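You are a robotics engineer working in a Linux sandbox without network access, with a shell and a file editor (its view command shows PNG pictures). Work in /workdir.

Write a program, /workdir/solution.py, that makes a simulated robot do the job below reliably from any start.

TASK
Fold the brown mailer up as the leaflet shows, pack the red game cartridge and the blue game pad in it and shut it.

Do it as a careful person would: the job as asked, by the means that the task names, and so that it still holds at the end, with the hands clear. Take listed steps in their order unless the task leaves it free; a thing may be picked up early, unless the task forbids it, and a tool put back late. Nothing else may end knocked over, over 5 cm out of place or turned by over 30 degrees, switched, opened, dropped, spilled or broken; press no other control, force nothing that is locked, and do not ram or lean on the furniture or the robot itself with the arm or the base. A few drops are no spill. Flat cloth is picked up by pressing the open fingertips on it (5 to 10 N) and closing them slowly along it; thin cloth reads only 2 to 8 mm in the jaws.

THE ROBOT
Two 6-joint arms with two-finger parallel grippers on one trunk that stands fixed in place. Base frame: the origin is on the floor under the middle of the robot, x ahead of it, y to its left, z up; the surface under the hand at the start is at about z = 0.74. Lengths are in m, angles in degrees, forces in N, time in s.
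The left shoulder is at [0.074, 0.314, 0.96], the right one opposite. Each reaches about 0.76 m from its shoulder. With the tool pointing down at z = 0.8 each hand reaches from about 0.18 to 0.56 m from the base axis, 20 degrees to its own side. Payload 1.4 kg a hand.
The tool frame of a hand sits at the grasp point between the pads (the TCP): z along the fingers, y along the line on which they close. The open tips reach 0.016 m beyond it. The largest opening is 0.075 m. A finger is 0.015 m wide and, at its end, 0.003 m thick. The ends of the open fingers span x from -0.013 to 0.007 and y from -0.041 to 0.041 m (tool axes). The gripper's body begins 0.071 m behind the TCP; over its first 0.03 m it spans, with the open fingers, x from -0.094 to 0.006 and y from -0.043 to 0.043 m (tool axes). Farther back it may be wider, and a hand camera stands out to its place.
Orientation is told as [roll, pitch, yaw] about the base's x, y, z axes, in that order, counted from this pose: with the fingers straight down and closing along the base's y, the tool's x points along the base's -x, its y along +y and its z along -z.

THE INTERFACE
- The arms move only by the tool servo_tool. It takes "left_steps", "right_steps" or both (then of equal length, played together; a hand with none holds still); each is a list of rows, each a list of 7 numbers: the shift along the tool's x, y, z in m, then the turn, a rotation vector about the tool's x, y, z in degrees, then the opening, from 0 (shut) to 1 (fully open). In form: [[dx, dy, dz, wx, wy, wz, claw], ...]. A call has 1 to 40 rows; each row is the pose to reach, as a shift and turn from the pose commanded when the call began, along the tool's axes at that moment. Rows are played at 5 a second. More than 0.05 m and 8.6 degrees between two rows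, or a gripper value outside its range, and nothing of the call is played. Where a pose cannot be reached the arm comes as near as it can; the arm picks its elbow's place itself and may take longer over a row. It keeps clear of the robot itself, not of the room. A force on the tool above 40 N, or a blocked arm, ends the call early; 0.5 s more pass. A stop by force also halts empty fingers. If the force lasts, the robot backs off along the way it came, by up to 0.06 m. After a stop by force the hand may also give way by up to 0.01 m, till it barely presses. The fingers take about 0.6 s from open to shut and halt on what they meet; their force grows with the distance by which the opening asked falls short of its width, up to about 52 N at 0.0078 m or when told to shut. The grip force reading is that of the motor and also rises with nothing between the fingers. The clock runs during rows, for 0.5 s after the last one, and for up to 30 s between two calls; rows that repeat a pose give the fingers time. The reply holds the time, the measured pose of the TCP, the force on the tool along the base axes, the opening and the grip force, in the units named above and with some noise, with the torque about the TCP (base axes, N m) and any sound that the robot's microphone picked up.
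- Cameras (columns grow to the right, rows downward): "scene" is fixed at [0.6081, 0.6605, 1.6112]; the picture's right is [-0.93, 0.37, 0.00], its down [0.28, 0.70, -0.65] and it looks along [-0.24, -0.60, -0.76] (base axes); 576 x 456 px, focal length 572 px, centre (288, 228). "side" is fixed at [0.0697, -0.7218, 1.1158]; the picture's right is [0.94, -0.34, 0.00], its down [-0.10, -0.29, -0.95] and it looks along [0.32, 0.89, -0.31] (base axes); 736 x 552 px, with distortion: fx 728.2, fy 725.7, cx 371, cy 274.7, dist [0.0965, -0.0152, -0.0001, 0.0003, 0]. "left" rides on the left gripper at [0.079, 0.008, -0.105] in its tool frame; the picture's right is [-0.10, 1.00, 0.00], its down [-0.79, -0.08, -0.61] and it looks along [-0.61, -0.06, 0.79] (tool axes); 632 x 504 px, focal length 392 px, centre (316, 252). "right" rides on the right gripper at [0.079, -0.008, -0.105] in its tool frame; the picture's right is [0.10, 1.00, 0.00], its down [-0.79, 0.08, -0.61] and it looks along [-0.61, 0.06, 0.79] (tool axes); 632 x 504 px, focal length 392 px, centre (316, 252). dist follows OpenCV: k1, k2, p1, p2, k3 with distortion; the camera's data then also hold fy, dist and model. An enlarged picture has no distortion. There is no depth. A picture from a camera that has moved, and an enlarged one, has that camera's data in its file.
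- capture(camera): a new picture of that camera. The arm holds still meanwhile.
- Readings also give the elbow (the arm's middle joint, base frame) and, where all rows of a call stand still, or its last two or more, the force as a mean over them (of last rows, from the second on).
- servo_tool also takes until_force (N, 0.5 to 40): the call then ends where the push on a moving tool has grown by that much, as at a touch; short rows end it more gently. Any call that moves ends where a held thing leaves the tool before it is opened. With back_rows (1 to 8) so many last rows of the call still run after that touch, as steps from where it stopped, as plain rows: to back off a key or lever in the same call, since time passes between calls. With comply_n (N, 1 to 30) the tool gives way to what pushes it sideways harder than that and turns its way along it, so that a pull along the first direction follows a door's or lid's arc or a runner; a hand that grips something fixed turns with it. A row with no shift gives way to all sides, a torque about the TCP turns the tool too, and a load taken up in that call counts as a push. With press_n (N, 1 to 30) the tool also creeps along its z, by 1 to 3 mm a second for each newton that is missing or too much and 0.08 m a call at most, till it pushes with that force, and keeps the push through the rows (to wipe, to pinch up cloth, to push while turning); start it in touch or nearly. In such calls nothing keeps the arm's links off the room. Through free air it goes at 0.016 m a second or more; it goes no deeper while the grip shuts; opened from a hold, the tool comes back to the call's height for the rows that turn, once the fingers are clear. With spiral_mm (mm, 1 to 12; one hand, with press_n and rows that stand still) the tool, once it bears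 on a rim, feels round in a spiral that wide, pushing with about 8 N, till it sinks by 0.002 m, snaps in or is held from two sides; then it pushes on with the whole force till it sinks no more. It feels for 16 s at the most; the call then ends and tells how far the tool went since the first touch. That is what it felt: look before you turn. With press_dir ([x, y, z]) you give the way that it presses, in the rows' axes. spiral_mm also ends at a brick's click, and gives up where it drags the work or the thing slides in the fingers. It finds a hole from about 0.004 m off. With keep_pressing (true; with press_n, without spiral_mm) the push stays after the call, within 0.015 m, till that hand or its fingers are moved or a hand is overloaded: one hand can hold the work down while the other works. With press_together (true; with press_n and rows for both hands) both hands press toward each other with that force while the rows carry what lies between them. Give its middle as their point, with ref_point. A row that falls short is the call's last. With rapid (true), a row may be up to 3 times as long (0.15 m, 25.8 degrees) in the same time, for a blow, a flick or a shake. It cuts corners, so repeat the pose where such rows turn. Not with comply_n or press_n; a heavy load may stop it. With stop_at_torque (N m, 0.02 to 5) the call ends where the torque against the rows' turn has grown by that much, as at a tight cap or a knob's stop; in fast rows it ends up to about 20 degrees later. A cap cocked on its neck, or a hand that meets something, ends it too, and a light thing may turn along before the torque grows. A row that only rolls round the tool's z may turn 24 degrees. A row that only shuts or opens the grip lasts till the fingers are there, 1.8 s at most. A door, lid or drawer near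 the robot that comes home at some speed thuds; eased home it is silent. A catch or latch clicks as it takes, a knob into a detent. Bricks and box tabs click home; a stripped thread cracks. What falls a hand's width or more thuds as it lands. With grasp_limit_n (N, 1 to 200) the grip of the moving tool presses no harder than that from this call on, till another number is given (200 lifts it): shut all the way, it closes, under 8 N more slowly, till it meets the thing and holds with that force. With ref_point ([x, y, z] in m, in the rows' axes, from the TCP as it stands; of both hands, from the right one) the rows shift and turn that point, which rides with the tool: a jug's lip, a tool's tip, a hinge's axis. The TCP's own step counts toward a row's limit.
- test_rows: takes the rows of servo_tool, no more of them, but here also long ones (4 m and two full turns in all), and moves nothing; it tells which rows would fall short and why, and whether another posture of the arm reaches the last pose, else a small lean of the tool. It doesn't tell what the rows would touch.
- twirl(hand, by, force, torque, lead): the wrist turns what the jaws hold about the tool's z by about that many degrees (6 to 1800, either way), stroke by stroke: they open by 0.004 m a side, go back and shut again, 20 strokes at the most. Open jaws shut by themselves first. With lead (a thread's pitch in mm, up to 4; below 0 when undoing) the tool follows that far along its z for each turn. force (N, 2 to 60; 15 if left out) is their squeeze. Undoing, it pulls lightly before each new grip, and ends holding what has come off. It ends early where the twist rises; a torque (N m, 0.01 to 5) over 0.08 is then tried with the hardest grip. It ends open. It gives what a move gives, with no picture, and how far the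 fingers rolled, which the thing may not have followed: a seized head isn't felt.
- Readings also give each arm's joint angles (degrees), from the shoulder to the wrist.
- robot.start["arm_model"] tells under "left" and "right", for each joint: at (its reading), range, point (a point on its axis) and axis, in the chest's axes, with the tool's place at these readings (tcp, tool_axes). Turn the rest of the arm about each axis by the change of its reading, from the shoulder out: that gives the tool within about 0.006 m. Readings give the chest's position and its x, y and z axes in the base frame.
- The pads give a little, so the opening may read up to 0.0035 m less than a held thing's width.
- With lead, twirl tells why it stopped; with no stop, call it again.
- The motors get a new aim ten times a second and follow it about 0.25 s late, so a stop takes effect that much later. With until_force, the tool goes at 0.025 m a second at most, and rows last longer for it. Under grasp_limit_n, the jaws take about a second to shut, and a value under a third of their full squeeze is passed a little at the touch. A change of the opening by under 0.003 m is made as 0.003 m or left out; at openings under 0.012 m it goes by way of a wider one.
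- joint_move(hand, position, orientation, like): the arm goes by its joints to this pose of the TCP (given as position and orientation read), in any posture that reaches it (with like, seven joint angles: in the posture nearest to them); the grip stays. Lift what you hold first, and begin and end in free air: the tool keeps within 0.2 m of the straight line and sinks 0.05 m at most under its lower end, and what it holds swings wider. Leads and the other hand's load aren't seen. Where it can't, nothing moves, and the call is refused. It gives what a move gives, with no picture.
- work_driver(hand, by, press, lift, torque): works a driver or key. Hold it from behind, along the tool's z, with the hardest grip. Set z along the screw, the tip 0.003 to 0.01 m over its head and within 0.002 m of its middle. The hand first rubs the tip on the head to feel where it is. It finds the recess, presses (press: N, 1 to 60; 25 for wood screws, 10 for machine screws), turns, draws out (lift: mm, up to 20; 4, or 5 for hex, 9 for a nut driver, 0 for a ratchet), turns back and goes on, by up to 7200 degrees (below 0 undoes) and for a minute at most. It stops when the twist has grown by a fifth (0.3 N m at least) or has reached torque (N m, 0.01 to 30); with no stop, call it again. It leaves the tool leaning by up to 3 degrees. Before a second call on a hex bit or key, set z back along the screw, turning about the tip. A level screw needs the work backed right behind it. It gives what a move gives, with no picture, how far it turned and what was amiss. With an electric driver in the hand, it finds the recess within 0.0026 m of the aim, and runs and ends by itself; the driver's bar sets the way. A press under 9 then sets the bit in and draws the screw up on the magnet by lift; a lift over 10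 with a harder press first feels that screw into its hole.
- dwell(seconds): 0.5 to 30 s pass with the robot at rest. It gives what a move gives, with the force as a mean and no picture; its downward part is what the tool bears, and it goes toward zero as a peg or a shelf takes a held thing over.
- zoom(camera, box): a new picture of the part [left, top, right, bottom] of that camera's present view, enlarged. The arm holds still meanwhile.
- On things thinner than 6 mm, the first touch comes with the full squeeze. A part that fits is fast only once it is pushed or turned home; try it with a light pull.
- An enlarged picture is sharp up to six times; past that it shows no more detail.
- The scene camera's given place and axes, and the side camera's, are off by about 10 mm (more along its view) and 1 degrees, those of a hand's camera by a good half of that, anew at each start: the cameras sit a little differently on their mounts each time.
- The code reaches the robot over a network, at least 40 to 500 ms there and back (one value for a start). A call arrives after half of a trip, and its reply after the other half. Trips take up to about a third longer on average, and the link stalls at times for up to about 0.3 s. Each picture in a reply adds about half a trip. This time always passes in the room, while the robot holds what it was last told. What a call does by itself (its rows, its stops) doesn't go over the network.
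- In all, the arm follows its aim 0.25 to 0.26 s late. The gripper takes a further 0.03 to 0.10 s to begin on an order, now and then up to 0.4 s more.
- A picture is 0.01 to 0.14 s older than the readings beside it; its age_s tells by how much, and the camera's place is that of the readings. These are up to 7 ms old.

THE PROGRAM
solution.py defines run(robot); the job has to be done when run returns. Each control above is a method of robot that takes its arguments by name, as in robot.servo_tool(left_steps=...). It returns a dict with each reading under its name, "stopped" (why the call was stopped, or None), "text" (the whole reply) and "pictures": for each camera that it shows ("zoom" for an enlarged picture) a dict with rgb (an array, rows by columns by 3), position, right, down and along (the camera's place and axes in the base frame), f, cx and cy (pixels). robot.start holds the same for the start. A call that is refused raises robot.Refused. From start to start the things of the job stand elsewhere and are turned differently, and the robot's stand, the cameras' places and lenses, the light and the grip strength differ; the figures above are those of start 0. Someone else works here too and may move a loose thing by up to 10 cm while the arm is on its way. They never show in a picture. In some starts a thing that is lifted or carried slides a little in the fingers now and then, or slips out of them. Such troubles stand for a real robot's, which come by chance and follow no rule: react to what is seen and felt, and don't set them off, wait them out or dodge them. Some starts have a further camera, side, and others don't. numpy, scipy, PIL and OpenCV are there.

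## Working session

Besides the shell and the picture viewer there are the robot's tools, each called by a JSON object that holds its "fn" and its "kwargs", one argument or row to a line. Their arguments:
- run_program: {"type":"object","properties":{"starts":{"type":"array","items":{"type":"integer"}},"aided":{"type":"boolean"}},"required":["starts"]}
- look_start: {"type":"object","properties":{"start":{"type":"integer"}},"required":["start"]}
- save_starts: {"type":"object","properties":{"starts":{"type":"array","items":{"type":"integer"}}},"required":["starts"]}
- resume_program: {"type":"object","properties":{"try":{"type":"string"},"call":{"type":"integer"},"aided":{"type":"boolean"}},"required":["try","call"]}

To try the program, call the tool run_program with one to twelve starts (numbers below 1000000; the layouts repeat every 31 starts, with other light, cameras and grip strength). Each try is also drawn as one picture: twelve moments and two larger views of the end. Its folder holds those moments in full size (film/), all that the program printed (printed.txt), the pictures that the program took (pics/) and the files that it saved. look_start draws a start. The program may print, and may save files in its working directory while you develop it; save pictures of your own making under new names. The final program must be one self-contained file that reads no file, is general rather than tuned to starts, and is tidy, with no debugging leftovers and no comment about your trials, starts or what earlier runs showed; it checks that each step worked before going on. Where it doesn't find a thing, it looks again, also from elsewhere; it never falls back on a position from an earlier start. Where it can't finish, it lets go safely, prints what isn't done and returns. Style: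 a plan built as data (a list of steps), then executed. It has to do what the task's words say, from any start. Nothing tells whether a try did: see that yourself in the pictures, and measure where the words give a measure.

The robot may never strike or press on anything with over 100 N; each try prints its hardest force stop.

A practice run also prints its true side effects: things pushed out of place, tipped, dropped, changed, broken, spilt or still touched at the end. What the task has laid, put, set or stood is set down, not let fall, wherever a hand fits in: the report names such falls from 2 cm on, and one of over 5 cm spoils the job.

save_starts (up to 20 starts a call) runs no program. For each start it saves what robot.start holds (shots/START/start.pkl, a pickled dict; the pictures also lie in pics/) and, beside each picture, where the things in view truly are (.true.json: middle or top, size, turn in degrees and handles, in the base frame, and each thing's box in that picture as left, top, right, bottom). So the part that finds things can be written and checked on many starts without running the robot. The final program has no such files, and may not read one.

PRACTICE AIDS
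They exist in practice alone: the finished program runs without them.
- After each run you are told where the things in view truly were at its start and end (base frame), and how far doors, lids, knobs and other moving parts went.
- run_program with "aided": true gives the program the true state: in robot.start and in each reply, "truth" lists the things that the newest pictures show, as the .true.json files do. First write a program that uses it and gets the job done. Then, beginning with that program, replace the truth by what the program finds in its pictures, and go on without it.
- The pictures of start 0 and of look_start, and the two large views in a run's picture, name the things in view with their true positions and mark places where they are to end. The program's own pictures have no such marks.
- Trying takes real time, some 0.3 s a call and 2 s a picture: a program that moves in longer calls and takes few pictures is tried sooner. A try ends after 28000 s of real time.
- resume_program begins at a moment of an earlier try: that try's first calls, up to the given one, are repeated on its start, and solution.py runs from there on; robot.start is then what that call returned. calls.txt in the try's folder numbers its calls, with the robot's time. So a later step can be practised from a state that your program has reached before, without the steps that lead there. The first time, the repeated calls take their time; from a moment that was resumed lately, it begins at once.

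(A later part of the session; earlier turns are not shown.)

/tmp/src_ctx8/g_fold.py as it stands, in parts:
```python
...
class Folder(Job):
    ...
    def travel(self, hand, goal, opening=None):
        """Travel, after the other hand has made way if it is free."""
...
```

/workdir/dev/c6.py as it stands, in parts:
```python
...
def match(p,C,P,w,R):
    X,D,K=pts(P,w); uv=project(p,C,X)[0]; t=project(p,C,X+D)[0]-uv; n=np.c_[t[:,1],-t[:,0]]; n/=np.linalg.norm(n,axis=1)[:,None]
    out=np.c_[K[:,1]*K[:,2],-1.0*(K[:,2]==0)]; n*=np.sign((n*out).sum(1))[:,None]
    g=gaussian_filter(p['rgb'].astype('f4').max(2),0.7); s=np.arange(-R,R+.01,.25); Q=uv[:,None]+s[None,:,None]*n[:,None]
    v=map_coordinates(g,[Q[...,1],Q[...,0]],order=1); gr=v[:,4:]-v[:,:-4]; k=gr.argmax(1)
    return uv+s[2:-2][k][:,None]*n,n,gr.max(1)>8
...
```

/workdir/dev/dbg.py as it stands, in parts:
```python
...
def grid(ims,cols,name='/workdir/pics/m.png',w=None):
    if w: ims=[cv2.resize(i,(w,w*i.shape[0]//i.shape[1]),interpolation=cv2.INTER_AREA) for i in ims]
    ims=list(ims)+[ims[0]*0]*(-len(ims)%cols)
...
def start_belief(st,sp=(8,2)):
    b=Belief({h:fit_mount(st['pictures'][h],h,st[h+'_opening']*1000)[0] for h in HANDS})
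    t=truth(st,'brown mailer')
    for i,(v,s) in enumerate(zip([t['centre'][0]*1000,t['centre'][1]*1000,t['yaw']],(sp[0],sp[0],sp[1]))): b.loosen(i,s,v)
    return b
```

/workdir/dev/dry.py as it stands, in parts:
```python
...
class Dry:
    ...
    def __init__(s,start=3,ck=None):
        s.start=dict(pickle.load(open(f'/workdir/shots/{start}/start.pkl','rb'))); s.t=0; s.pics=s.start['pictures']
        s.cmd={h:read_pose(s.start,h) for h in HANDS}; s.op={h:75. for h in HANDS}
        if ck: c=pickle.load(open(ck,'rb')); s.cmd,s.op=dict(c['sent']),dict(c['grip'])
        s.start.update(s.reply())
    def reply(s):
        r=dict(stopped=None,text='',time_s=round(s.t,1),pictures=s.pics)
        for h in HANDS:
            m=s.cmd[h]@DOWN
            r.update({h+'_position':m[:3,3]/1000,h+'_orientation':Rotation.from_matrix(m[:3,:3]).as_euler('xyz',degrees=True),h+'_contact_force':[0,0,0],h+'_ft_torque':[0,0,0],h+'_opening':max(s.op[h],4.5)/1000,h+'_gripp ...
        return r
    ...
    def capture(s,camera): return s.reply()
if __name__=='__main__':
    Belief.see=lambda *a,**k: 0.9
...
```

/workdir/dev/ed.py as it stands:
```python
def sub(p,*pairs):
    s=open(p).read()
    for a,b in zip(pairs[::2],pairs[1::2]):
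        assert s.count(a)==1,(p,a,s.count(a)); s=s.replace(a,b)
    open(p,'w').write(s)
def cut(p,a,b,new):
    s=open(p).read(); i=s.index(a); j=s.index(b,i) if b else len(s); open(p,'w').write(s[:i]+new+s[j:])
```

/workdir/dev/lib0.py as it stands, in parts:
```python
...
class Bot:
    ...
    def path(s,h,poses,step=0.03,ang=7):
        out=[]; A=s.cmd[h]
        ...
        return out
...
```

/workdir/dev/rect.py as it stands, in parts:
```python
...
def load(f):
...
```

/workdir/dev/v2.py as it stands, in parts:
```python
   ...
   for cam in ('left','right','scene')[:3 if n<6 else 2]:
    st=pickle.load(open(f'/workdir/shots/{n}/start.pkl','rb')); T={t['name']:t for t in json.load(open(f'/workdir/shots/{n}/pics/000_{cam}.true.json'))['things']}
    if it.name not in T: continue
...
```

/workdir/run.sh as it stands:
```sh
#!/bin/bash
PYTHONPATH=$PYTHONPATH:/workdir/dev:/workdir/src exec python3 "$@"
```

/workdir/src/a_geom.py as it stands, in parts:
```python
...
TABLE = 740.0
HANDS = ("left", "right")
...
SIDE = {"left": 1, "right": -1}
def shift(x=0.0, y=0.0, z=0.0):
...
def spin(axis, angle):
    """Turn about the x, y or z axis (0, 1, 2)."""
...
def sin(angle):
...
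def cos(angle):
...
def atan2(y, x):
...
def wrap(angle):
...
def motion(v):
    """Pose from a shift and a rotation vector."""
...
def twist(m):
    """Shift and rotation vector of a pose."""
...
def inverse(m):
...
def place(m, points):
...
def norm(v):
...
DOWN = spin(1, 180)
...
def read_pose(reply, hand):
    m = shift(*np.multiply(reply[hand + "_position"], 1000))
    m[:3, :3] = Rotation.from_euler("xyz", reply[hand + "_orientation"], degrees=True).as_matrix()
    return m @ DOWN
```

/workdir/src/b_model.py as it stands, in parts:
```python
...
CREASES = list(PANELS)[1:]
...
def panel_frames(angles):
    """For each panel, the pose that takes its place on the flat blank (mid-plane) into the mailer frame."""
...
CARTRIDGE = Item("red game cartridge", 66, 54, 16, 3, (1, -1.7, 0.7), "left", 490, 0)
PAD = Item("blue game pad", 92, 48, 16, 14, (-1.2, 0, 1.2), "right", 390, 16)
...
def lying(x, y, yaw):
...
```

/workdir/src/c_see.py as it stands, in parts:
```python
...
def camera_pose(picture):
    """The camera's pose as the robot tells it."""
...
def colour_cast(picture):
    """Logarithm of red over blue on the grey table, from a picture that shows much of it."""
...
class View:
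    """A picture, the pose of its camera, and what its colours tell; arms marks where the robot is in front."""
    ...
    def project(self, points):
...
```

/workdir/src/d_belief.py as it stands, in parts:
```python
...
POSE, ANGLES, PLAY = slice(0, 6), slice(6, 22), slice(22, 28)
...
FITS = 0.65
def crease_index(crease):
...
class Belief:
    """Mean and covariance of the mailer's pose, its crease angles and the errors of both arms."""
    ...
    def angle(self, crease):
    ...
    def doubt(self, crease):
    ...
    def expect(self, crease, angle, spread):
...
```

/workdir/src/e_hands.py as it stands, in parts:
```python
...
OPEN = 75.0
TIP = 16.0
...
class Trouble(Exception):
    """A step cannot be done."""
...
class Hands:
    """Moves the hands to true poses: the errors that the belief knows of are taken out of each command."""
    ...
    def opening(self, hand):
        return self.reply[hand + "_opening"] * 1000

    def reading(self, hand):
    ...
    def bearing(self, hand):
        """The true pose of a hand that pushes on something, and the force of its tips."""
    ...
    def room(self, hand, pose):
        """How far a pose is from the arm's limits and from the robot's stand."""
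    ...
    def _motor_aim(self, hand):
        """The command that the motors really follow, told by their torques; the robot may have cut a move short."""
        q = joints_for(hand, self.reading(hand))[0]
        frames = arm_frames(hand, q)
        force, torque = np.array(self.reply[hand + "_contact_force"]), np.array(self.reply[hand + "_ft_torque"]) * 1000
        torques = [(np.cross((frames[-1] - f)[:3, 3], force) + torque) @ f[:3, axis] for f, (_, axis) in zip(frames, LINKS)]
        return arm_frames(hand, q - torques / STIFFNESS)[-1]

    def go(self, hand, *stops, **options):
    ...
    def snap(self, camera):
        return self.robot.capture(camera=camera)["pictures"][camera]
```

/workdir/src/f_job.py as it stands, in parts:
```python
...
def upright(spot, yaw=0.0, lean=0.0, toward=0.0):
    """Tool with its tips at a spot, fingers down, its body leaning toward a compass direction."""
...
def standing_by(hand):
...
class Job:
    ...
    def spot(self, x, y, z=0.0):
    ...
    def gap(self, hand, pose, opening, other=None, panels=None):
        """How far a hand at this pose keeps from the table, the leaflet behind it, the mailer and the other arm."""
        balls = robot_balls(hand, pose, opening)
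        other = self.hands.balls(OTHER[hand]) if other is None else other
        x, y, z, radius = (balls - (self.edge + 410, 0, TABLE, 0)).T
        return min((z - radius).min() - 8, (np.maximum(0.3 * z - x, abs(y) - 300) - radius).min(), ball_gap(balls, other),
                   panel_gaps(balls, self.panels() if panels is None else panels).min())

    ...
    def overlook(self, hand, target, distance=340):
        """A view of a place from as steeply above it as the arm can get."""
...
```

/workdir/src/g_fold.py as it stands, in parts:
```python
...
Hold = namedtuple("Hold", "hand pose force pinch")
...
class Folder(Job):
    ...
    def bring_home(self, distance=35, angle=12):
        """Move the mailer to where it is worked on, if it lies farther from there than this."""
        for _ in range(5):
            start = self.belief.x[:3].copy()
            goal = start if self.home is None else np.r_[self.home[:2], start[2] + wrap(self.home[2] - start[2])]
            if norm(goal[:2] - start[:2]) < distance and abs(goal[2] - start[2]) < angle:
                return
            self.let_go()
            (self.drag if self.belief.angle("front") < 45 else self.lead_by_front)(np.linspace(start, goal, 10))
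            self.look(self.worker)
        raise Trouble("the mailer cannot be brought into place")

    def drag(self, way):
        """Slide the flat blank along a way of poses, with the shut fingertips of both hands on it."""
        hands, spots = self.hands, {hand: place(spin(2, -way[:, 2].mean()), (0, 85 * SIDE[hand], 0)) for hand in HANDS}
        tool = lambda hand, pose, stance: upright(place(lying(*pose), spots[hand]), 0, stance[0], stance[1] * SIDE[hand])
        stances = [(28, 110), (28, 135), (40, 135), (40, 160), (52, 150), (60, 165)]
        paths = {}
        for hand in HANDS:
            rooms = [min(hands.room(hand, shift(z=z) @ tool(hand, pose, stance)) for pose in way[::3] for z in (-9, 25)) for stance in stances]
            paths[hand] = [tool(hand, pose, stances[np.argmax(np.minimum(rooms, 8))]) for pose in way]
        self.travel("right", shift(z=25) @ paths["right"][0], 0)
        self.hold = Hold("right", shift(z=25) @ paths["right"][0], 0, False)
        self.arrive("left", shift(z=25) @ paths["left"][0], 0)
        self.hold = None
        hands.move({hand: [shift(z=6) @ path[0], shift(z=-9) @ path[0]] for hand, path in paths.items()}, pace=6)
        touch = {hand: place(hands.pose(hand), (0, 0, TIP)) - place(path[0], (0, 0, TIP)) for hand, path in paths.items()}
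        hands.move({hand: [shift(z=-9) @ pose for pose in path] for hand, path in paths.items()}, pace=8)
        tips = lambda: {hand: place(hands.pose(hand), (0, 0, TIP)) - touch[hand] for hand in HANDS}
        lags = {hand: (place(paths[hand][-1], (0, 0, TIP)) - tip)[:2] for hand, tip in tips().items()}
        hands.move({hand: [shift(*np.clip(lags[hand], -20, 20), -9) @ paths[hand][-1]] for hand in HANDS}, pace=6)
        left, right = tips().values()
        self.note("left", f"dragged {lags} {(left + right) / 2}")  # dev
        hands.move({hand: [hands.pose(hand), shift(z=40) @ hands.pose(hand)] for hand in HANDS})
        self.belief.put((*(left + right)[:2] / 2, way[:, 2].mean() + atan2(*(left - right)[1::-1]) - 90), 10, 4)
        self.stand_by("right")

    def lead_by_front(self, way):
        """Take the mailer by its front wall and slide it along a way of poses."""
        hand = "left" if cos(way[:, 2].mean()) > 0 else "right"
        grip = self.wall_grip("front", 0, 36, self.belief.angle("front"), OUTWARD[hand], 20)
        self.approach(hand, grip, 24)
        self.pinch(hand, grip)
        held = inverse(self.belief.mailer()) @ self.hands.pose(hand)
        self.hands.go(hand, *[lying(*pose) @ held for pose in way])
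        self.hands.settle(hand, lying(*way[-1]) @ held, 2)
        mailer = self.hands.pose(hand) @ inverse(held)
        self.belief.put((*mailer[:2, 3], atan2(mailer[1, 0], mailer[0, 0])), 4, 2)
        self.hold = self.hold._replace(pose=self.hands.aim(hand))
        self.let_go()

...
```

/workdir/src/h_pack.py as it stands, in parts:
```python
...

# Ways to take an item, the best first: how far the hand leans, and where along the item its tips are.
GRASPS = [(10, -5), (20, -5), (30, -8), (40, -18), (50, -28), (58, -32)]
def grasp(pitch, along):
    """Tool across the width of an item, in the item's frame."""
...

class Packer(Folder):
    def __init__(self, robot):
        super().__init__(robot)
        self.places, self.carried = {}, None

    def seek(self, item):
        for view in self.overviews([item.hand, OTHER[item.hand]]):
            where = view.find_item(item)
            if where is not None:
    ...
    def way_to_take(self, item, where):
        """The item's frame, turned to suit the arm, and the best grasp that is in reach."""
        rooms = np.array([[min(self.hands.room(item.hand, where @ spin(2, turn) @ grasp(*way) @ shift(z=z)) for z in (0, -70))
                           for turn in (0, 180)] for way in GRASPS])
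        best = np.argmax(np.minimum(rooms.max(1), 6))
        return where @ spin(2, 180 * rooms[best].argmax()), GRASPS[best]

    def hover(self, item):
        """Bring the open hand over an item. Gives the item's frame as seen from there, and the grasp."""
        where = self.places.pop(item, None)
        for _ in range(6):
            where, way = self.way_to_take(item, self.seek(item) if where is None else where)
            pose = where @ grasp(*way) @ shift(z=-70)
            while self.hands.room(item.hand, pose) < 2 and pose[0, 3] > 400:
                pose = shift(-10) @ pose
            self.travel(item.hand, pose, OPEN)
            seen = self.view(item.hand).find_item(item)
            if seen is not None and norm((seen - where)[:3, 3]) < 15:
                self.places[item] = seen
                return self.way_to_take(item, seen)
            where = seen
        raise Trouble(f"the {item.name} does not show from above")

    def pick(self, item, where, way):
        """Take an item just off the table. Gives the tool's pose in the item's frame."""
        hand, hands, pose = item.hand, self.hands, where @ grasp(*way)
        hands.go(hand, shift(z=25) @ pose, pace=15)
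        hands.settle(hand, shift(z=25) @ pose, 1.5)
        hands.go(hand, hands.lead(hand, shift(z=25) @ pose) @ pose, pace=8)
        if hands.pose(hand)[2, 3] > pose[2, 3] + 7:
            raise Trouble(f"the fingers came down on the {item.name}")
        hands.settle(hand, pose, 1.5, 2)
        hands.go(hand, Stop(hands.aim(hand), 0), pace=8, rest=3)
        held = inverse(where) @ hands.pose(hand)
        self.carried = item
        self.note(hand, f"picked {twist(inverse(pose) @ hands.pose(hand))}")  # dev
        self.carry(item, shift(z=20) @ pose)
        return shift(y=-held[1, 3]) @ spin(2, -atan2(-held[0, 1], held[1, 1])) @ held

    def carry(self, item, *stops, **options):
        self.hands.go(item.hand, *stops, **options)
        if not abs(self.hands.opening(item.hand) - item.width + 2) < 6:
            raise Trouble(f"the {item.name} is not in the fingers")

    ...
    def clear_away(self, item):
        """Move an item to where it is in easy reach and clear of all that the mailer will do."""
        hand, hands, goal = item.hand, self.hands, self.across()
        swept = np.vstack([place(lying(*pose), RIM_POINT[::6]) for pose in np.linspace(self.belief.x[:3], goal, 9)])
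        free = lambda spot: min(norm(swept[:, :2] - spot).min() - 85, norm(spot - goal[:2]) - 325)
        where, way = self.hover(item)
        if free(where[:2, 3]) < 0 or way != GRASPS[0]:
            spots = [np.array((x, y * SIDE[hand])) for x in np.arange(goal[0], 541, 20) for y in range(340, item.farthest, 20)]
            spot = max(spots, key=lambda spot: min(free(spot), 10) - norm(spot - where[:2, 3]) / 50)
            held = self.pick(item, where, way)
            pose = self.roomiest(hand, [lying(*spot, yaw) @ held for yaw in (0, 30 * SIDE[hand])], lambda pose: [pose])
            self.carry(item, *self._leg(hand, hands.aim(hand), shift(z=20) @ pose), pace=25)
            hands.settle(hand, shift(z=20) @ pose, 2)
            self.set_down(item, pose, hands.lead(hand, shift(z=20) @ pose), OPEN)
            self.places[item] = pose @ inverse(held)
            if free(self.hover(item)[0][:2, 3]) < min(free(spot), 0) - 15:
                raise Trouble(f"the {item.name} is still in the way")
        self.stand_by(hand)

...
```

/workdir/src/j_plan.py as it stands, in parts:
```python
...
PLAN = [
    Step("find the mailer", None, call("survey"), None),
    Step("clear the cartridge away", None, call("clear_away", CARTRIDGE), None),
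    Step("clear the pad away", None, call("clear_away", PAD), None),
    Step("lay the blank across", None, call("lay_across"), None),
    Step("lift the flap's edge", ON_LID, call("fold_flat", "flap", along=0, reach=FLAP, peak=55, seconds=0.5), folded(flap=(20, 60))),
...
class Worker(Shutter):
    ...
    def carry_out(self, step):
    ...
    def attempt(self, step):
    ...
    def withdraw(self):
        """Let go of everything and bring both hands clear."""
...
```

```bash
cd /workdir && cat > dev/xq.py <<'EOF'
from j_plan import *
import pickle, os, time, json
np.set_printoptions(precision=1, suppress=True, linewidth=220)
TN={'front wall':'front','back wall':'back','tuck flap':'flap','left lid wing':'left wing','right lid wing':'right wing'}
def short(n): return ''.join(w[0].upper() if w in('left','right') else w[:3] for w in n.split())
class Spy:
    def __init__(s,robot,n=0):
        s.r=robot; s.start=robot.start; s.Refused=robot.Refused; s.n=s.n0=n; s.ang={}; s.things={}; s.t=0; s.note(robot.start)
    def note(s,r):
        s.fresh=set(); s.t=r.get('time_s',s.t)
        for t in r.get('truth',[]):
            if 'now' in t:
                if t['name'].startswith('brown mailer'): k=TN.get(t['name'][13:],t['name'][13:]); s.ang[k]=t['now']; s.fresh.add(k)
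            else: s.things[t['name']]=t; s.fresh.add(t['name'])
        snd=[l for l in r.get('text','').split('\n') if l.strip() and not re.match(r'time_s|(left|right)_(mean|pos|ori|con|ft_|ope|gri|joi|elb)|chest|(left|right) joints allow|truth|taken|Picture|picture',l)]
        if snd and s.n>s.n0: print('   TEXT',s.n,[l[:200] for l in snd])
    def __getattr__(s,k):
        f=getattr(s.r,k)
        def g(*a,**kw):
            r=f(*a,**kw); s.n+=1; s.note(r); return r
        return g
    def pose(s):
        t=s.things.get('brown mailer'); return t and np.array([t['centre'][0]*1000,t['centre'][1]*1000,t['yaw']])
def pd(a,b): d=a-b; d[2]=wrap(d[2]); return d
class Dev(Worker):
    last={}; teach=False; offset=None; looks=0
    def note(j,h,tag,K=None,pt=(0,0,TIP)):
        a=j.robot.ang; t=j.robot.things.get('brown mailer'); s=''
        if K is not None:
            P,F=j.hands.bearing(h); p=place(inverse(K)@P,pt); F=F@K[:3,:3]; b=atan2(p[2],p[0])
            s=f'r{np.hypot(p[0],p[2]):.0f} b{b:.0f} y{p[1]:.0f} Fr{F[0]*cos(b)+F[2]*sin(b):.1f} Ft{F[2]*cos(b)-F[0]*sin(b):.1f} '
        if t: a={**a,'x':t['centre'][0]*1000,'y':t['centre'][1]*1000,'yaw':t['yaw'],'tilt':t['tilt']}
        ch={k:v for k,v in a.items() if abs(v-j.last.get(k,0))>0.9}; j.last={**j.last,**ch}
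        print(f'  #{j.robot.n} {tag} {s}op{j.hands.opening(h):.1f} |',' '.join(f'{short(k)} {v:g}' for k,v in ch.items()))
    def view(j,camera):
        v=super().view(camera); fi=v.find_item; spy=j.robot
        pickle.dump(dict(n=spy.n,hand=camera,camera=v.camera,cast=j.casts[camera],arms=np.packbits(v.arms),reading=j.hands.reading(camera) if camera in HANDS else None,x=j.belief.x.copy(),cov=j.belief.cov.astype('f8'),mounts=j.belief.mounts,ang=dict(spy.ang),fresh=spy.fresh,things=spy.things,offset=j.offset,step=j.step),open(f'view{spy.n:03d}.pkl','wb'))
        def logged(item):
            v.last=None; w=fi(item); t=spy.things.get(item.name)
            print(f'  item#{spy.n} {camera} {item.name[:3]}',v.last and np.array(v.last),None if w is None else w[:2,3],'' if w is None or not t else f'err {np.r_[w[:2,3]-np.multiply(t["centre"][:2],1000),wrap(2*(atan2(w[1,0],w[0,0])-t["yaw"]-90))/2]}')
            return w
        v.find_item=logged
        return v
    def hook(j):
        see=j.belief.see
        def logged(view,hand,reading,doubtful=()):
            b,spy=j.belief,j.robot; x0=b.x.copy(); q=see(view,hand,reading,doubtful); j.looks+=1
            open(f'see{spy.n:03d}.json','w').write(json.dumps(list(doubtful)))
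            tp=spy.pose(); e=None if tp is None or 'brown mailer' not in spy.fresh else pd(b.x[:3],tp)
            ok=bool(q and q>FITS); s=''
            for c in CREASES:
                bad=c in spy.fresh and abs(b.angle(c)-spy.ang[c])>5
                if c in doubtful or bad: s+=f' {short(c)} {x0[crease_index(c)]:.0f}>{b.angle(c):.0f}~{b.doubt(c):.1f}({spy.ang.get(c)}{"" if c in spy.fresh else "?"}){"!" if bad else ""}'
                if bad and j.teach and (ok or c not in doubtful) and abs(b.angle(c)-spy.ang[c])>8: b.expect(c,spy.ang[c],1)
            if e is not None and ok:
                if j.offset is not None and j.step>0 and (norm((e-j.offset)[:2])>4.5 or abs((e-j.offset)[2])>2.5):
                    s+=' POSE!'
                    if j.teach: b.x[:3]=b.x[:3]-e+j.offset
                else: j.offset=e if j.offset is None or j.step==0 else 0.7*j.offset+0.3*e
            print(f'  see#{spy.n} {hand[0]} q{q and round(q,2)} d{b.x[:3]-x0[:3]} e{e}{s}')
            return q
        j.belief.see=logged
    def state(j):
        s=j.robot; t=s.things.get('brown mailer')
        return f'{t and s.pose()} '+' '.join(f'{short(k)} {v:.0f}{"" if k in s.fresh else "?"}' for k,v in s.ang.items() if abs(v)>1.5)
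    def save(j):
        s=j.robot
        pickle.dump(dict(job=dict(casts=j.casts,edge=j.edge,worker=j.worker,home=j.home,offset=j.offset,step=j.step),hold=j.hold and tuple(j.hold),holding=[k for k,p in enumerate(PLAN) if p.hold is j.holding][0],places={k.name:v for k,v in j.places.items()},
            lens={h:{**s.start['pictures'][h],'rgb':np.zeros((504,632,1),np.uint8)} for h in HANDS},mounts=j.belief.mounts,x=j.belief.x,cov=j.belief.cov,sent=j.hands.sent,grip=j.hands.grip,reply={k:v for k,v in j.hands.reply.items() if k not in('pictures','truth')},ang=s.ang,things=s.things),open(f'ck{s.n}.pkl','wb'))
def dev_job(robot,src=None,call_=None):
    spy=Spy(robot,call_ or 0)
    if src:
        ck=pickle.load(open(f'/workdir/runs/{src}/ck{call_}.pkl','rb'))
        spy.start={**ck['reply'],'pictures':ck['lens']}
        j=Dev.__new__(Dev); j.__dict__.update(ck['job']); j.hold=ck['hold'] and Hold(*ck['hold']); j.holding=PLAN[ck['holding']].hold; j.carried=None
        j.places={i:ck['places'][i.name] for i in (CARTRIDGE,PAD) if i.name in ck['places']}
        j.robot=spy; j.belief=Belief(ck['mounts']); j.belief.x,j.belief.cov=ck['x'],ck['cov']
        j.hands=Hands(spy,j.belief); j.hands.sent,j.hands.grip=ck['sent'],ck['grip']; spy.ang={**ck['ang'],**spy.ang}; spy.things={**ck['things'],**spy.things}
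    else: j=Dev(spy); j.step=0
    j.hook(); return j
def play(j,until=99,most=4):
    t0=time.process_time(); end='ok'
    try:
        while j.step<min(until,len(PLAN)):
            j.carry_out(PLAN[j.step]); j.step+=1; j.save()
            print(f'== {j.step-1} {PLAN[j.step-1].name} ck{j.robot.n} t={j.robot.t:.0f} cpu={time.process_time()-t0:.0f}',j.state(),f'edge {j.edge}'*(j.step==1),flush=True)
        if j.step==len(PLAN): j.withdraw(); j.hands.snap('scene')
    except Exception as e:
        import traceback; end=f'FAILED {PLAN[min(j.step,len(PLAN)-1)].name}: {e!r}'
        if not isinstance(e,Trouble): print(traceback.format_exc())
    print('\n'*40+'END',end,j.step,j.state())
EOF
cat > dev/dry2.py <<'EOF'
"""dry2.py starts...: the whole plan on a kinematic stand-in"""
import sys; sys.path[:0]=['/workdir/src','/workdir/dev']
from xq import *
import io, contextlib, traceback
class Dry:
    Refused=RuntimeError
    def __init__(s,start):
        s.start=dict(pickle.load(open(f'/workdir/shots/{start}/start.pkl','rb'))); s.t=0; s.pics=s.start['pictures']
        s.cmd={h:read_pose(s.start,h) for h in HANDS}; s.op={h:75. for h in HANDS}; s.start.update(s.reply())
    def reply(s):
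        r=dict(stopped=None,text='click',time_s=round(s.t,1),pictures=s.pics)
        for h in HANDS:
            m=s.cmd[h]@DOWN
            r.update({h+'_position':m[:3,3]/1000,h+'_orientation':Rotation.from_matrix(m[:3,:3]).as_euler('xyz',degrees=True),h+'_contact_force':[0,0,0],h+'_ft_torque':[0,0,0],h+'_opening':max(s.op[h],4.5)/1000,h+'_gripper_force':0})
        return r
    def servo_tool(s,**kw):
        for h in HANDS:
            if h+'_steps' in kw:
                rows=kw[h+'_steps']; n=len(rows); last=np.eye(4)
                for r in rows:
                    m=motion(np.multiply(r[:6],(1e3,1e3,1e3,1,1,1))); d=twist(inverse(last)@m); last=m
                    assert norm(d[:3])<=50 and norm(d[3:])<=8.6,d
                s.cmd[h]=s.cmd[h]@m; s.op[h]=rows[-1][6]*75
        s.t+=n/5+0.8; return s.reply()
    def dwell(s,seconds): s.t+=seconds; return s.reply()
    def capture(s,camera): s.t+=.5; return s.reply()
def truths(n):
    T={}
    for c in ('left','right','scene'):
        T.update({t['name']:t for t in json.load(open(f'/workdir/shots/{n}/pics/000_{c}.true.json'))['things']})
    return T
EDGE={11:390,27:345,4:320,17:320,24:320}
class Blind(Worker):
    def note(j,*a): pass
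    def view(j,camera):
        j.hands.snap(camera); j.pics+=1
        class V:
            def table_edge(v): return j.E
            def find_mailer(v,*a): return j.M
            def find_item(v,item): return j.places.get(item,j.I[item]) if item not in j.moved else j.moved[item]
        return V()
    def glance(j,h,doubtful=()):
        j.view(h); j.belief.cov[:22,:22]=np.eye(22)*.3; return .9
    def carry(j,item,*s,**o): j.hands.go(item.hand,*s,**o)
    def set_down(j,item,pose,lead,opening):
        super().set_down(item,pose,lead,opening); j.moved[item]=pose@inverse(j.heldp)
    def pick(j,item,where,way):
        j.heldp=super().pick(item,where,way); j.log.append(f'{item.name[:3]}{way}'); return j.heldp
    def check_packed(j,item): j.overlook(item.hand,j.spot(0,-10,20),230)
def trial(n,edge=None,yaw=None,until=99):
    T=truths(n); j=Blind(Dry(n)); t=T['brown mailer']; j.pics=0; j.log=[]; j.moved={}
    j.E=edge or EDGE.get(n,165); j.M=np.array([t['centre'][0]*1000,t['centre'][1]*1000,t['yaw'] if yaw is None else yaw])
    j.I={i:lying(T[i.name]['centre'][0]*1000,T[i.name]['centre'][1]*1000,T[i.name]['yaw']+90) if i.name in T else lying(420,330*SIDE[i.hand],0) for i in (CARTRIDGE,PAD)}
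    t0=time.process_time(); bad=[]
    for k,step in enumerate(PLAN[:until]):
        try: j.leeway=99; j.attempt(step)
        except Trouble as e:
            fr=[f.name for f in traceback.extract_tb(e.__traceback__)][2:5]; bad.append(f'{k} {step.name}: {e} {fr}')
            if k<4: break
            j.hold=None; j.hands.robot.cmd={h:standing_by(h) for h in HANDS}; j.hands.reply=j.hands.robot.reply(); j.hands.sent=dict(j.hands.robot.cmd)
    print(n,j.M,f't={j.hands.robot.t:.0f} pics={j.pics} cpu={time.process_time()-t0:.0f}',j.log,{i.name[:3]:m[:2,3].round() for i,m in j.moved.items()} if until<9 else '',*['\n    '+b for b in bad],flush=True)
    return j
if __name__=='__main__':
    for n in sys.argv[2:] or range(31): trial(int(n),until=int(sys.argv[1]))
EOF
./run.sh dev/dry2.py 99 3 && ./run.sh dev/dry2.py 4
```

```text
3 [354. 161.  25.] t=821 pics=61 cpu=38 ['blu(10, -5)', 'red(10, -5)', 'blu(10, -5)'] 
0 [307.  98. -77.] t=113 pics=15 cpu=5 ['red(10, -5)', 'blu(10, -5)'] {'red': array([540., 360.]), 'blu': array([ 440., -340.])}
1 [400.  13. -31.] t=97 pics=14 cpu=6 ['blu(10, -5)'] {'blu': array([ 400., -340.])}
2 [ 486. -116.  -89.] t=91 pics=13 cpu=4 ['red(10, -5)', 'blu(10, -5)'] {'red': array([500., 340.]), 'blu': array([ 360., -380.])} 
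    3 lay the blank across: the left hand cannot reach [543. -48. 779.] ['lay_across', 'bring_home', 'drag']
3 [354. 161.  25.] t=99 pics=14 cpu=4 ['blu(10, -5)'] {'blu': array([ 380., -340.])}
4 [467.  50. 113.] t=103 pics=14 cpu=5 ['blu(10, -5)'] {'blu': array([ 510., -340.])}
5 [ 294.  -28. -103.] t=106 pics=15 cpu=5 ['red(10, -5)', 'blu(10, -5)'] {'red': array([400., 340.]), 'blu': array([ 480., -340.])}
6 [ 382. -158.  -97.] t=114 pics=15 cpu=4 ['red(10, -5)', 'blu(10, -5)'] {'red': array([480., 340.]), 'blu': array([ 540., -380.])}
7 [480. -96.  96.] t=103 pics=14 cpu=5 ['blu(10, -5)'] {'blu': array([ 400., -380.])}
8 [ 386. -126.  -73.] t=111 pics=15 cpu=5 ['red(10, -5)', 'blu(10, -5)'] {'red': array([460., 340.]), 'blu': array([ 540., -380.])}
9 [ 484.   60. -160.] t=117 pics=15 cpu=5 ['red(10, -5)', 'blu(10, -5)'] {'red': array([360., 340.]), 'blu': array([ 460., -340.])}
10 [ 366.   61. -113.] t=97 pics=14 cpu=5 ['blu(10, -5)'] {'blu': array([ 460., -340.])}
11 [517. -23. 129.] t=49 pics=9 cpu=3 [] {} 
    1 clear the cartridge away: the left hand cannot reach [652. 229. 787.] ['clear_away', 'pick', 'pick']
12 [408. -32. -56.] t=114 pics=15 cpu=5 ['red(10, -5)', 'blu(10, -5)'] {'red': array([480., 340.]), 'blu': array([ 380., -340.])}
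13 [485.  96. -84.] t=116 pics=15 cpu=5 ['red(10, -5)', 'blu(10, -5)'] {'red': array([520., 400.]), 'blu': array([ 420., -340.])}
14 [462. -84.  61.] t=121 pics=15 cpu=6 ['red(10, -5)', 'blu(30, -8)'] {'red': array([540., 340.]), 'blu': array([ 540., -340.])}
15 [458.  41. -47.] t=116 pics=15 cpu=5 ['red(10, -5)', 'blu(10, -5)'] {'red': array([360., 360.]), 'blu': array([ 360., -340.])}
16 [404. 109. 165.] t=96 pics=14 cpu=5 ['blu(10, -5)'] {'blu': array([ 360., -360.])}
17 [480. 122. 126.] t=109 pics=14 cpu=5 ['blu(10, -5)'] {'blu': array([ 530., -340.])}
18 [394.   1. -91.] t=100 pics=14 cpu=5 ['blu(10, -5)'] {'blu': array([ 480., -340.])}
19 [ 414. -121.   15.] t=103 pics=14 cpu=5 ['red(10, -5)'] {'red': array([460., 340.])}
20 [368.  44.  68.] t=100 pics=14 cpu=5 ['red(10, -5)'] {'red': array([540., 340.])}
21 [489. -10. 168.] t=114 pics=15 cpu=5 ['red(10, -5)', 'blu(10, -5)'] {'red': array([360., 340.]), 'blu': array([ 460., -360.])}
22 [398.  50. -93.] t=94 pics=14 cpu=5 ['blu(10, -5)'] {'blu': array([ 540., -340.])}
23 [ 445.   -7. -127.] t=112 pics=15 cpu=5 ['red(10, -5)', 'blu(10, -5)'] {'red': array([420., 340.]), 'blu': array([ 360., -360.])}
24 [494. -56. 158.] t=100 pics=14 cpu=5 ['red(10, -5)'] {'red': array([490., 340.])}
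25 [378. -53. -82.] t=96 pics=14 cpu=5 ['red(10, -5)'] {'red': array([460., 340.])}
26 [ 461.  108. -109.] t=98 pics=14 cpu=5 ['blu(20, -5)'] {'blu': array([ 540., -340.])}
27 [ 454.   10. -149.] t=118 pics=15 cpu=5 ['red(10, -5)', 'blu(10, -5)'] {'red': array([415., 340.]), 'blu': array([ 515., -340.])}
28 [ 452. -108. -103.] t=114 pics=15 cpu=5 ['red(10, -5)', 'blu(10, -5)'] {'red': array([480., 340.]), 'blu': array([ 540., -380.])}
29 [303. -84. -71.] t=110 pics=15 cpu=5 ['red(10, -5)', 'blu(10, -5)'] {'red': array([360., 360.]), 'blu': array([ 480., -340.])}
30 [418. -69. 102.] t=102 pics=14 cpu=4 ['red(10, -5)'] {'red': array([540., 340.])}
```

```bash
cd /workdir && cat > /tmp/e.py <<'EOF'
import sys; sys.path.insert(0,'dev')
from ed import *
sub('src/h_pack.py','''        rooms = np.array([[min(self.hands.room(item.hand, where @ spin(2, turn) @ grasp(*way) @ shift(z=z)) for z in (0, -70))
''','''        rooms = np.array([[min(self.hands.room(item.hand, shift(z=z) @ where @ spin(2, turn) @ grasp(*way)) for z in (0, 25))
''')
cut('src/g_fold.py','    def drag(self, way)','        self.travel("right", shift(z=25)','''    def drag_paths(self, start, goal):
        """For both hands, poses that slide the flat blank toward a goal; it turns as far as the arms reach."""
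        stances = [(28, 110), (28, 135), (40, 135), (40, 160), (52, 150), (60, 165)]
        for turn in (1, 0.6, 0.3, 0):
            way, paths = np.linspace(start, start + (goal - start) * (1, 1, turn), 10), {}
            for hand, side in SIDE.items():
                spot = place(spin(2, -way[:, 2].mean()), (0, 85 * side, 0))
                for lean, toward in stances[::-1]:
                    path = [upright(place(lying(*pose), spot), 0, lean, toward * side) for pose in way]
                    if all(self.hands.room(hand, shift(z=z) @ pose) > 4 for pose in path[::3] for z in (-9, 25)):
                        paths[hand] = path
            if len(paths) == 2:
                return paths, way[:, 2].mean()
        raise Trouble("the mailer is out of reach")

    def drag(self, start, goal):
        """Slide the flat blank with the shut fingertips of both hands."""
        hands, (paths, heading) = self.hands, self.drag_paths(start, goal)
''')
sub('src/g_fold.py','way[:, 2].mean() + atan2(*(left','heading + atan2(*(left','(np.linspace(start, goal, 10))\n','(start, goal)\n',
'''    def lead_by_front(self, way):
        """Take the mailer by its front wall and slide it along a way of poses."""
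        hand = "left" if cos(way[:, 2].mean()) > 0 else "right"
''','''    def lead_by_front(self, start, goal):
        """Take the mailer by its front wall and slide it along."""
        way = np.linspace(start, goal, 10)
        hand = "left" if cos(way[:, 2].mean()) > 0 else "right"
''')
EOF
python3 /tmp/e.py; ./run.sh dev/dry2.py 4 2 11
cat > dev/v5.py <<'EOF'
from dbg import *
from dry2 import truths
ims=[]
for n in range(31):
    st=pickle.load(open(f'/workdir/shots/{n}/start.pkl','rb')); p=st['pictures']['scene']; T=truths(n)
    v=View(p,camera_pose(p),colour_cast(p),np.zeros(p['rgb'].shape[:2],bool)); m=v.find_mailer(panel_frames(np.zeros(16)),range(0,360,20))
    d=m[:2]-np.multiply(T['brown mailer']['centre'][:2],1000)
    xs=np.arange(900,100,-4.); ys=np.arange(620,-620,-4.)
    P=np.stack(np.broadcast_arrays(xs[:,None]+d[0],ys[None]+d[1],TABLE),-1)
    im=cv2.remap(p['rgb'],v.project(P).astype(np.float32),None,cv2.INTER_LINEAR); im=np.uint8(np.clip(im*(170/np.percentile(im,85)),0,255))
    uv=lambda x,y:(int((620-y)/4),int((900-x)/4))
    for x in (200,400,600,800): cv2.line(im,uv(x,620),uv(x,-620),(0,255,0),1)
    for y in (-400,0,400): cv2.line(im,uv(100,y),uv(900,y),(0,255,0),1)
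    cv2.putText(im,str(n),(3,15),0,.6,(255,255,0),2); ims.append(im)
grid(ims,6)
EOF
./run.sh dev/v5.py
```

```text
2 [ 486. -116.  -89.] t=146 pics=17 cpu=6 ['red(10, -5)', 'blu(10, -5)'] {'red': array([500., 340.]), 'blu': array([ 360., -380.])}
11 [517. -23. 129.] t=49 pics=9 cpu=4 [] {} 
    1 clear the cartridge away: the left hand cannot reach [651. 227. 787.] ['clear_away', 'pick', 'pick']
```

View /workdir/pics/m.png

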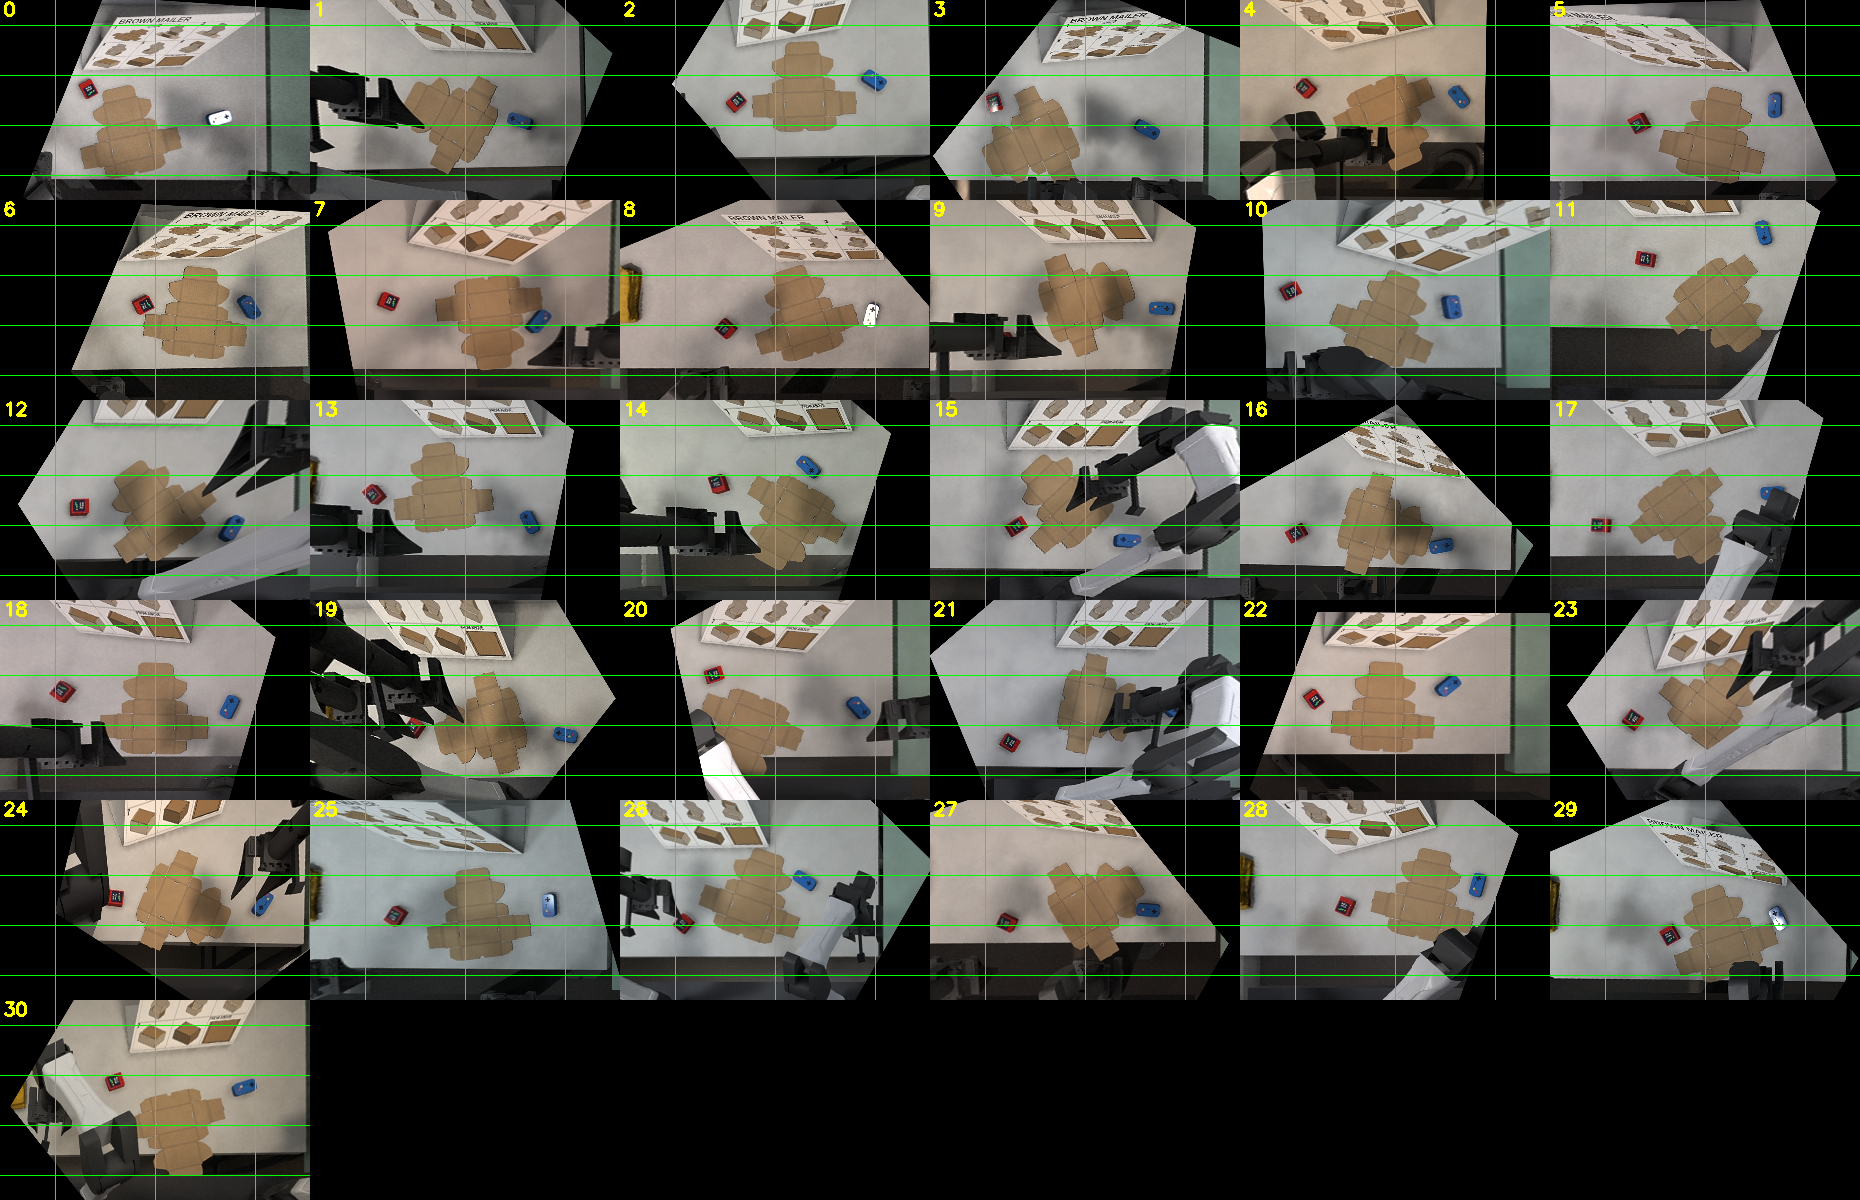

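```bash
cd /workdir && cat > /tmp/e.py <<'EOF'
import sys; sys.path.insert(0,'dev')
from ed import *
sub('src/h_pack.py','np.arange(goal[0], 541, 20)','np.arange(goal[0], min(self.edge + 300, 541), 20)')
sub('src/f_job.py','self.edge + 410','self.edge + 385','abs(y) - 300','abs(y) - 330')
EOF
python3 /tmp/e.py; cat > /tmp/t.py <<'EOF'
from dry2 import *
T=truths(11); j=Blind(Dry(11))
for it in (CARTRIDGE,PAD):
    t=T[it.name]; w=lying(t['centre'][0]*1000,t['centre'][1]*1000,t['yaw']+90); print(t['centre'],t['yaw']+90)
    for way in GRASPS+[(65,-32)]: print(way,np.array([[j.hands.room(it.hand,shift(z=z)@w@spin(2,turn)@grasp(*way)) for z in (0,25)] for turn in (0,180,90,270)]).tolist().__repr__()[:0],np.array([[j.hands.room(it.hand,shift(z=z)@w@spin(2,turn)@grasp(*way)) for z in (0,25)] for turn in (0,180,90,270)]).ravel())
EOF
./run.sh /tmp/t.py
```

```text
[0.653, 0.237, 0.748] 81.0
(10, -5)  [-61.6 -64.2 -62.2 -64.8 -68.  -70.5 -55.9 -58.4]
(20, -5)  [ -61.1  -63.7  -66.5  -69.  -112.7 -114.9  -10.7  -13.3]
(30, -8)  [ -63.8  -66.1  -74.2  -76.5 -158.7 -160.4   35.7   33.4]
(40, -18)  [ -71.6  -73.4  -87.7  -89.4 -209.  -209.9   63.    66. ]
(50, -28)  [ -84.8  -85.9 -106.1 -107.1 -256.  -256.    67.5   71.3]
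(58, -32)  [ -98.3  -98.5 -123.  -123.1 -286.7 -286.    51.6   55.4]
(65, -32)  [-112.  -111.4 -138.6 -137.9 -307.8 -306.4   37.6   41.2]
[0.764, -0.232, 0.748] 17.0
(10, -5)  [-166.6 -168.8 -178.5 -180.6 -173.8 -176.  -171.3 -173.5]
(20, -5)  [-122.3 -124.5 -222.6 -224.5 -184.5 -186.6 -163.6 -165.8]
(30, -8)  [ -76.   -77.9 -268.1 -269.5 -198.6 -200.5 -157.9 -159.9]
(40, -18)  [ -25.4  -26.6 -317.9 -318.7 -218.3 -219.6 -155.2 -156.8]
(50, -28)  [  19.9   19.8 -364.4 -364.5 -241.6 -242.2 -156.8 -157.9]
(58, -32)  [  47.6   48.8 -394.9 -394.2 -260.8 -260.7 -161.1 -161.5]
(65, -32)  [  48.7   52.5 -415.7 -414.4 -277.2 -276.4 -166.8 -166.5]
```

```bash
cd /workdir && cat > /tmp/e.py <<'EOF'
import sys; sys.path.insert(0,'dev')
from ed import *
cut('src/h_pack.py','# Ways to take an item','class Packer','''# Ways to take an item, the best first: how far the hand leans, how far its tips are from the middle, and its turn.
GRASPS = [(pitch, along, turn) for turn in (0, 90) for pitch, along in ((10, -5), (20, -5), (30, -8), (40, -18), (50, -28), (58, -32))]


def grasp(pitch, along):
    """Tool across an item, in the item's frame."""
    return upright((along, 0, 5 + 6 * sin(pitch)), 0, pitch, 180)


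''')
cut('src/h_pack.py','        rooms = np.array','    def hover','''        ways = [way for way in GRASPS if not way[2] or item.length < OPEN - 6]
        rooms = np.array([[min(self.hands.room(item.hand, shift(z=z) @ where @ spin(2, turn + flip) @ grasp(*way)) for z in (0, 25))
                           for flip in (0, 180)] for *way, turn in ways])
        best = np.argmax(np.minimum(rooms.max(1), 8))
        return where @ spin(2, ways[best][2] + 180 * rooms[best].argmax()), ways[best]

''')
sub('src/h_pack.py','pose = where @ grasp(*way) @ shift(z=-70)','pose = where @ grasp(*way[:2]) @ shift(z=-70)','self.hands, where @ grasp(*way)\n        hands.go(hand, shift(z=25) @ pose, pace=15)','self.hands, where @ grasp(*way[:2])\n        self.travel(hand, shift(z=25) @ pose, OPEN)',
'if not abs(self.hands.opening(item.hand) - item.width + 2) < 6:','if self.hands.opening(item.hand) < item.width - 8:')
EOF
python3 /tmp/e.py; cat > /tmp/t.py <<'EOF'
from dry2 import *
for a in sys.argv[1:]: n,e,y=map(int,a.split(',')); print('edge',e,end=' '); trial(n,e,y)
EOF
(./run.sh /tmp/t.py 11,390,129 3,165,170 27,345,-20 > /tmp/o1 &  ./run.sh /tmp/t.py 11,390,30 27,345,-149 4,320,113 > /tmp/o2; wait; cat /tmp/o1 /tmp/o2)
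```

```text
edge 390 11 [517. -23. 129.] t=529 pics=43 cpu=14 ['red(30, -8, 90)', 'blu(50, -28, 0)', 'red(10, -5, 0)', 'blu(10, -5, 0)']  
    4 lift the flap's edge: the left hand cannot reach [435. -57. 806.] ['press_flat', 'press', 'approach'] 
    9 bend the back wall upright: the left hand cannot reach [517. 172. 790.] ['bend_back', 'approach', 'arrive'] 
    11 fold the right back ear in: the left hand cannot reach [516. 121. 820.] ['hold_wall', 'approach', 'arrive'] 
    12 fold the right side: the left hand cannot reach [526. 142. 823.] ['hold_wall', 'approach', 'arrive'] 
    14 fold the left back ear in: the left hand cannot reach [538. 170. 792.] ['fold_ear', 'approach', 'arrive'] 
    18 fold the right wing in: the right hand cannot reach [ 482. -219.  861.] ['fold_wing', 'approach', 'arrive'] 
    19 fold the left wing in: the left hand cannot reach [460. 240. 867.] ['fold_wing', 'approach', 'arrive'] 
    20 bend the flap in: the left hand cannot reach [550. 149. 941.] ['bend_flap', 'approach', 'arrive'] 
    21 shut the lid: the left hand cannot reach [455. 185. 916.] ['shut_lid', 'approach', 'arrive']
edge 165 3 [354. 161. 170.] t=820 pics=61 cpu=26 ['blu(10, -5, 0)', 'red(10, -5, 0)', 'blu(10, -5, 0)'] 
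edge 345 27 [454.  10. -20.] t=832 pics=62 cpu=29 ['red(10, -5, 0)', 'blu(10, -5, 0)', 'red(10, -5, 0)', 'blu(10, -5, 0)'] 
edge 390 11 [517. -23.  30.] t=529 pics=43 cpu=14 ['red(30, -8, 90)', 'blu(50, -28, 0)', 'red(10, -5, 0)', 'blu(10, -5, 0)']  
    4 lift the flap's edge: the right hand cannot reach [440. 110. 787.] ['press_flat', 'press', 'approach'] 
    9 bend the back wall upright: the left hand cannot reach [525. 165. 788.] ['bend_back', 'approach', 'arrive'] 
    11 fold the right back ear in: the left hand cannot reach [516. 122. 820.] ['hold_wall', 'approach', 'arrive'] 
    12 fold the right side: the left hand cannot reach [526. 142. 823.] ['hold_wall', 'approach', 'arrive'] 
    14 fold the left back ear in: the left hand cannot reach [538. 170. 792.] ['fold_ear', 'approach', 'arrive'] 
    18 fold the right wing in: the right hand cannot reach [ 482. -219.  861.] ['fold_wing', 'approach', 'arrive'] 
    19 fold the left wing in: the left hand cannot reach [460. 240. 867.] ['fold_wing', 'approach', 'arrive'] 
    20 bend the flap in: the left hand cannot reach [550. 149. 941.] ['bend_flap', 'approach', 'arrive'] 
    21 shut the lid: the left hand cannot reach [455. 185. 916.] ['shut_lid', 'approach', 'arrive']
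edge 345 27 [ 454.   10. -149.] t=839 pics=62 cpu=31 ['red(10, -5, 0)', 'blu(10, -5, 0)', 'red(10, -5, 0)', 'blu(10, -5, 0)'] 
edge 320 4 [467.  50. 113.] t=822 pics=61 cpu=32 ['blu(10, -5, 0)', 'red(10, -5, 0)', 'blu(10, -5, 0)'] 
```

```bash
cd /workdir && cat > dev/y1.py <<'EOF'
from xq import *
def run(robot):
    j=dev_job(robot); j.teach=True; play(j,6)
EOF
python3 dev/mk.py xq.py y1.py
```

```text
1987 lines
```

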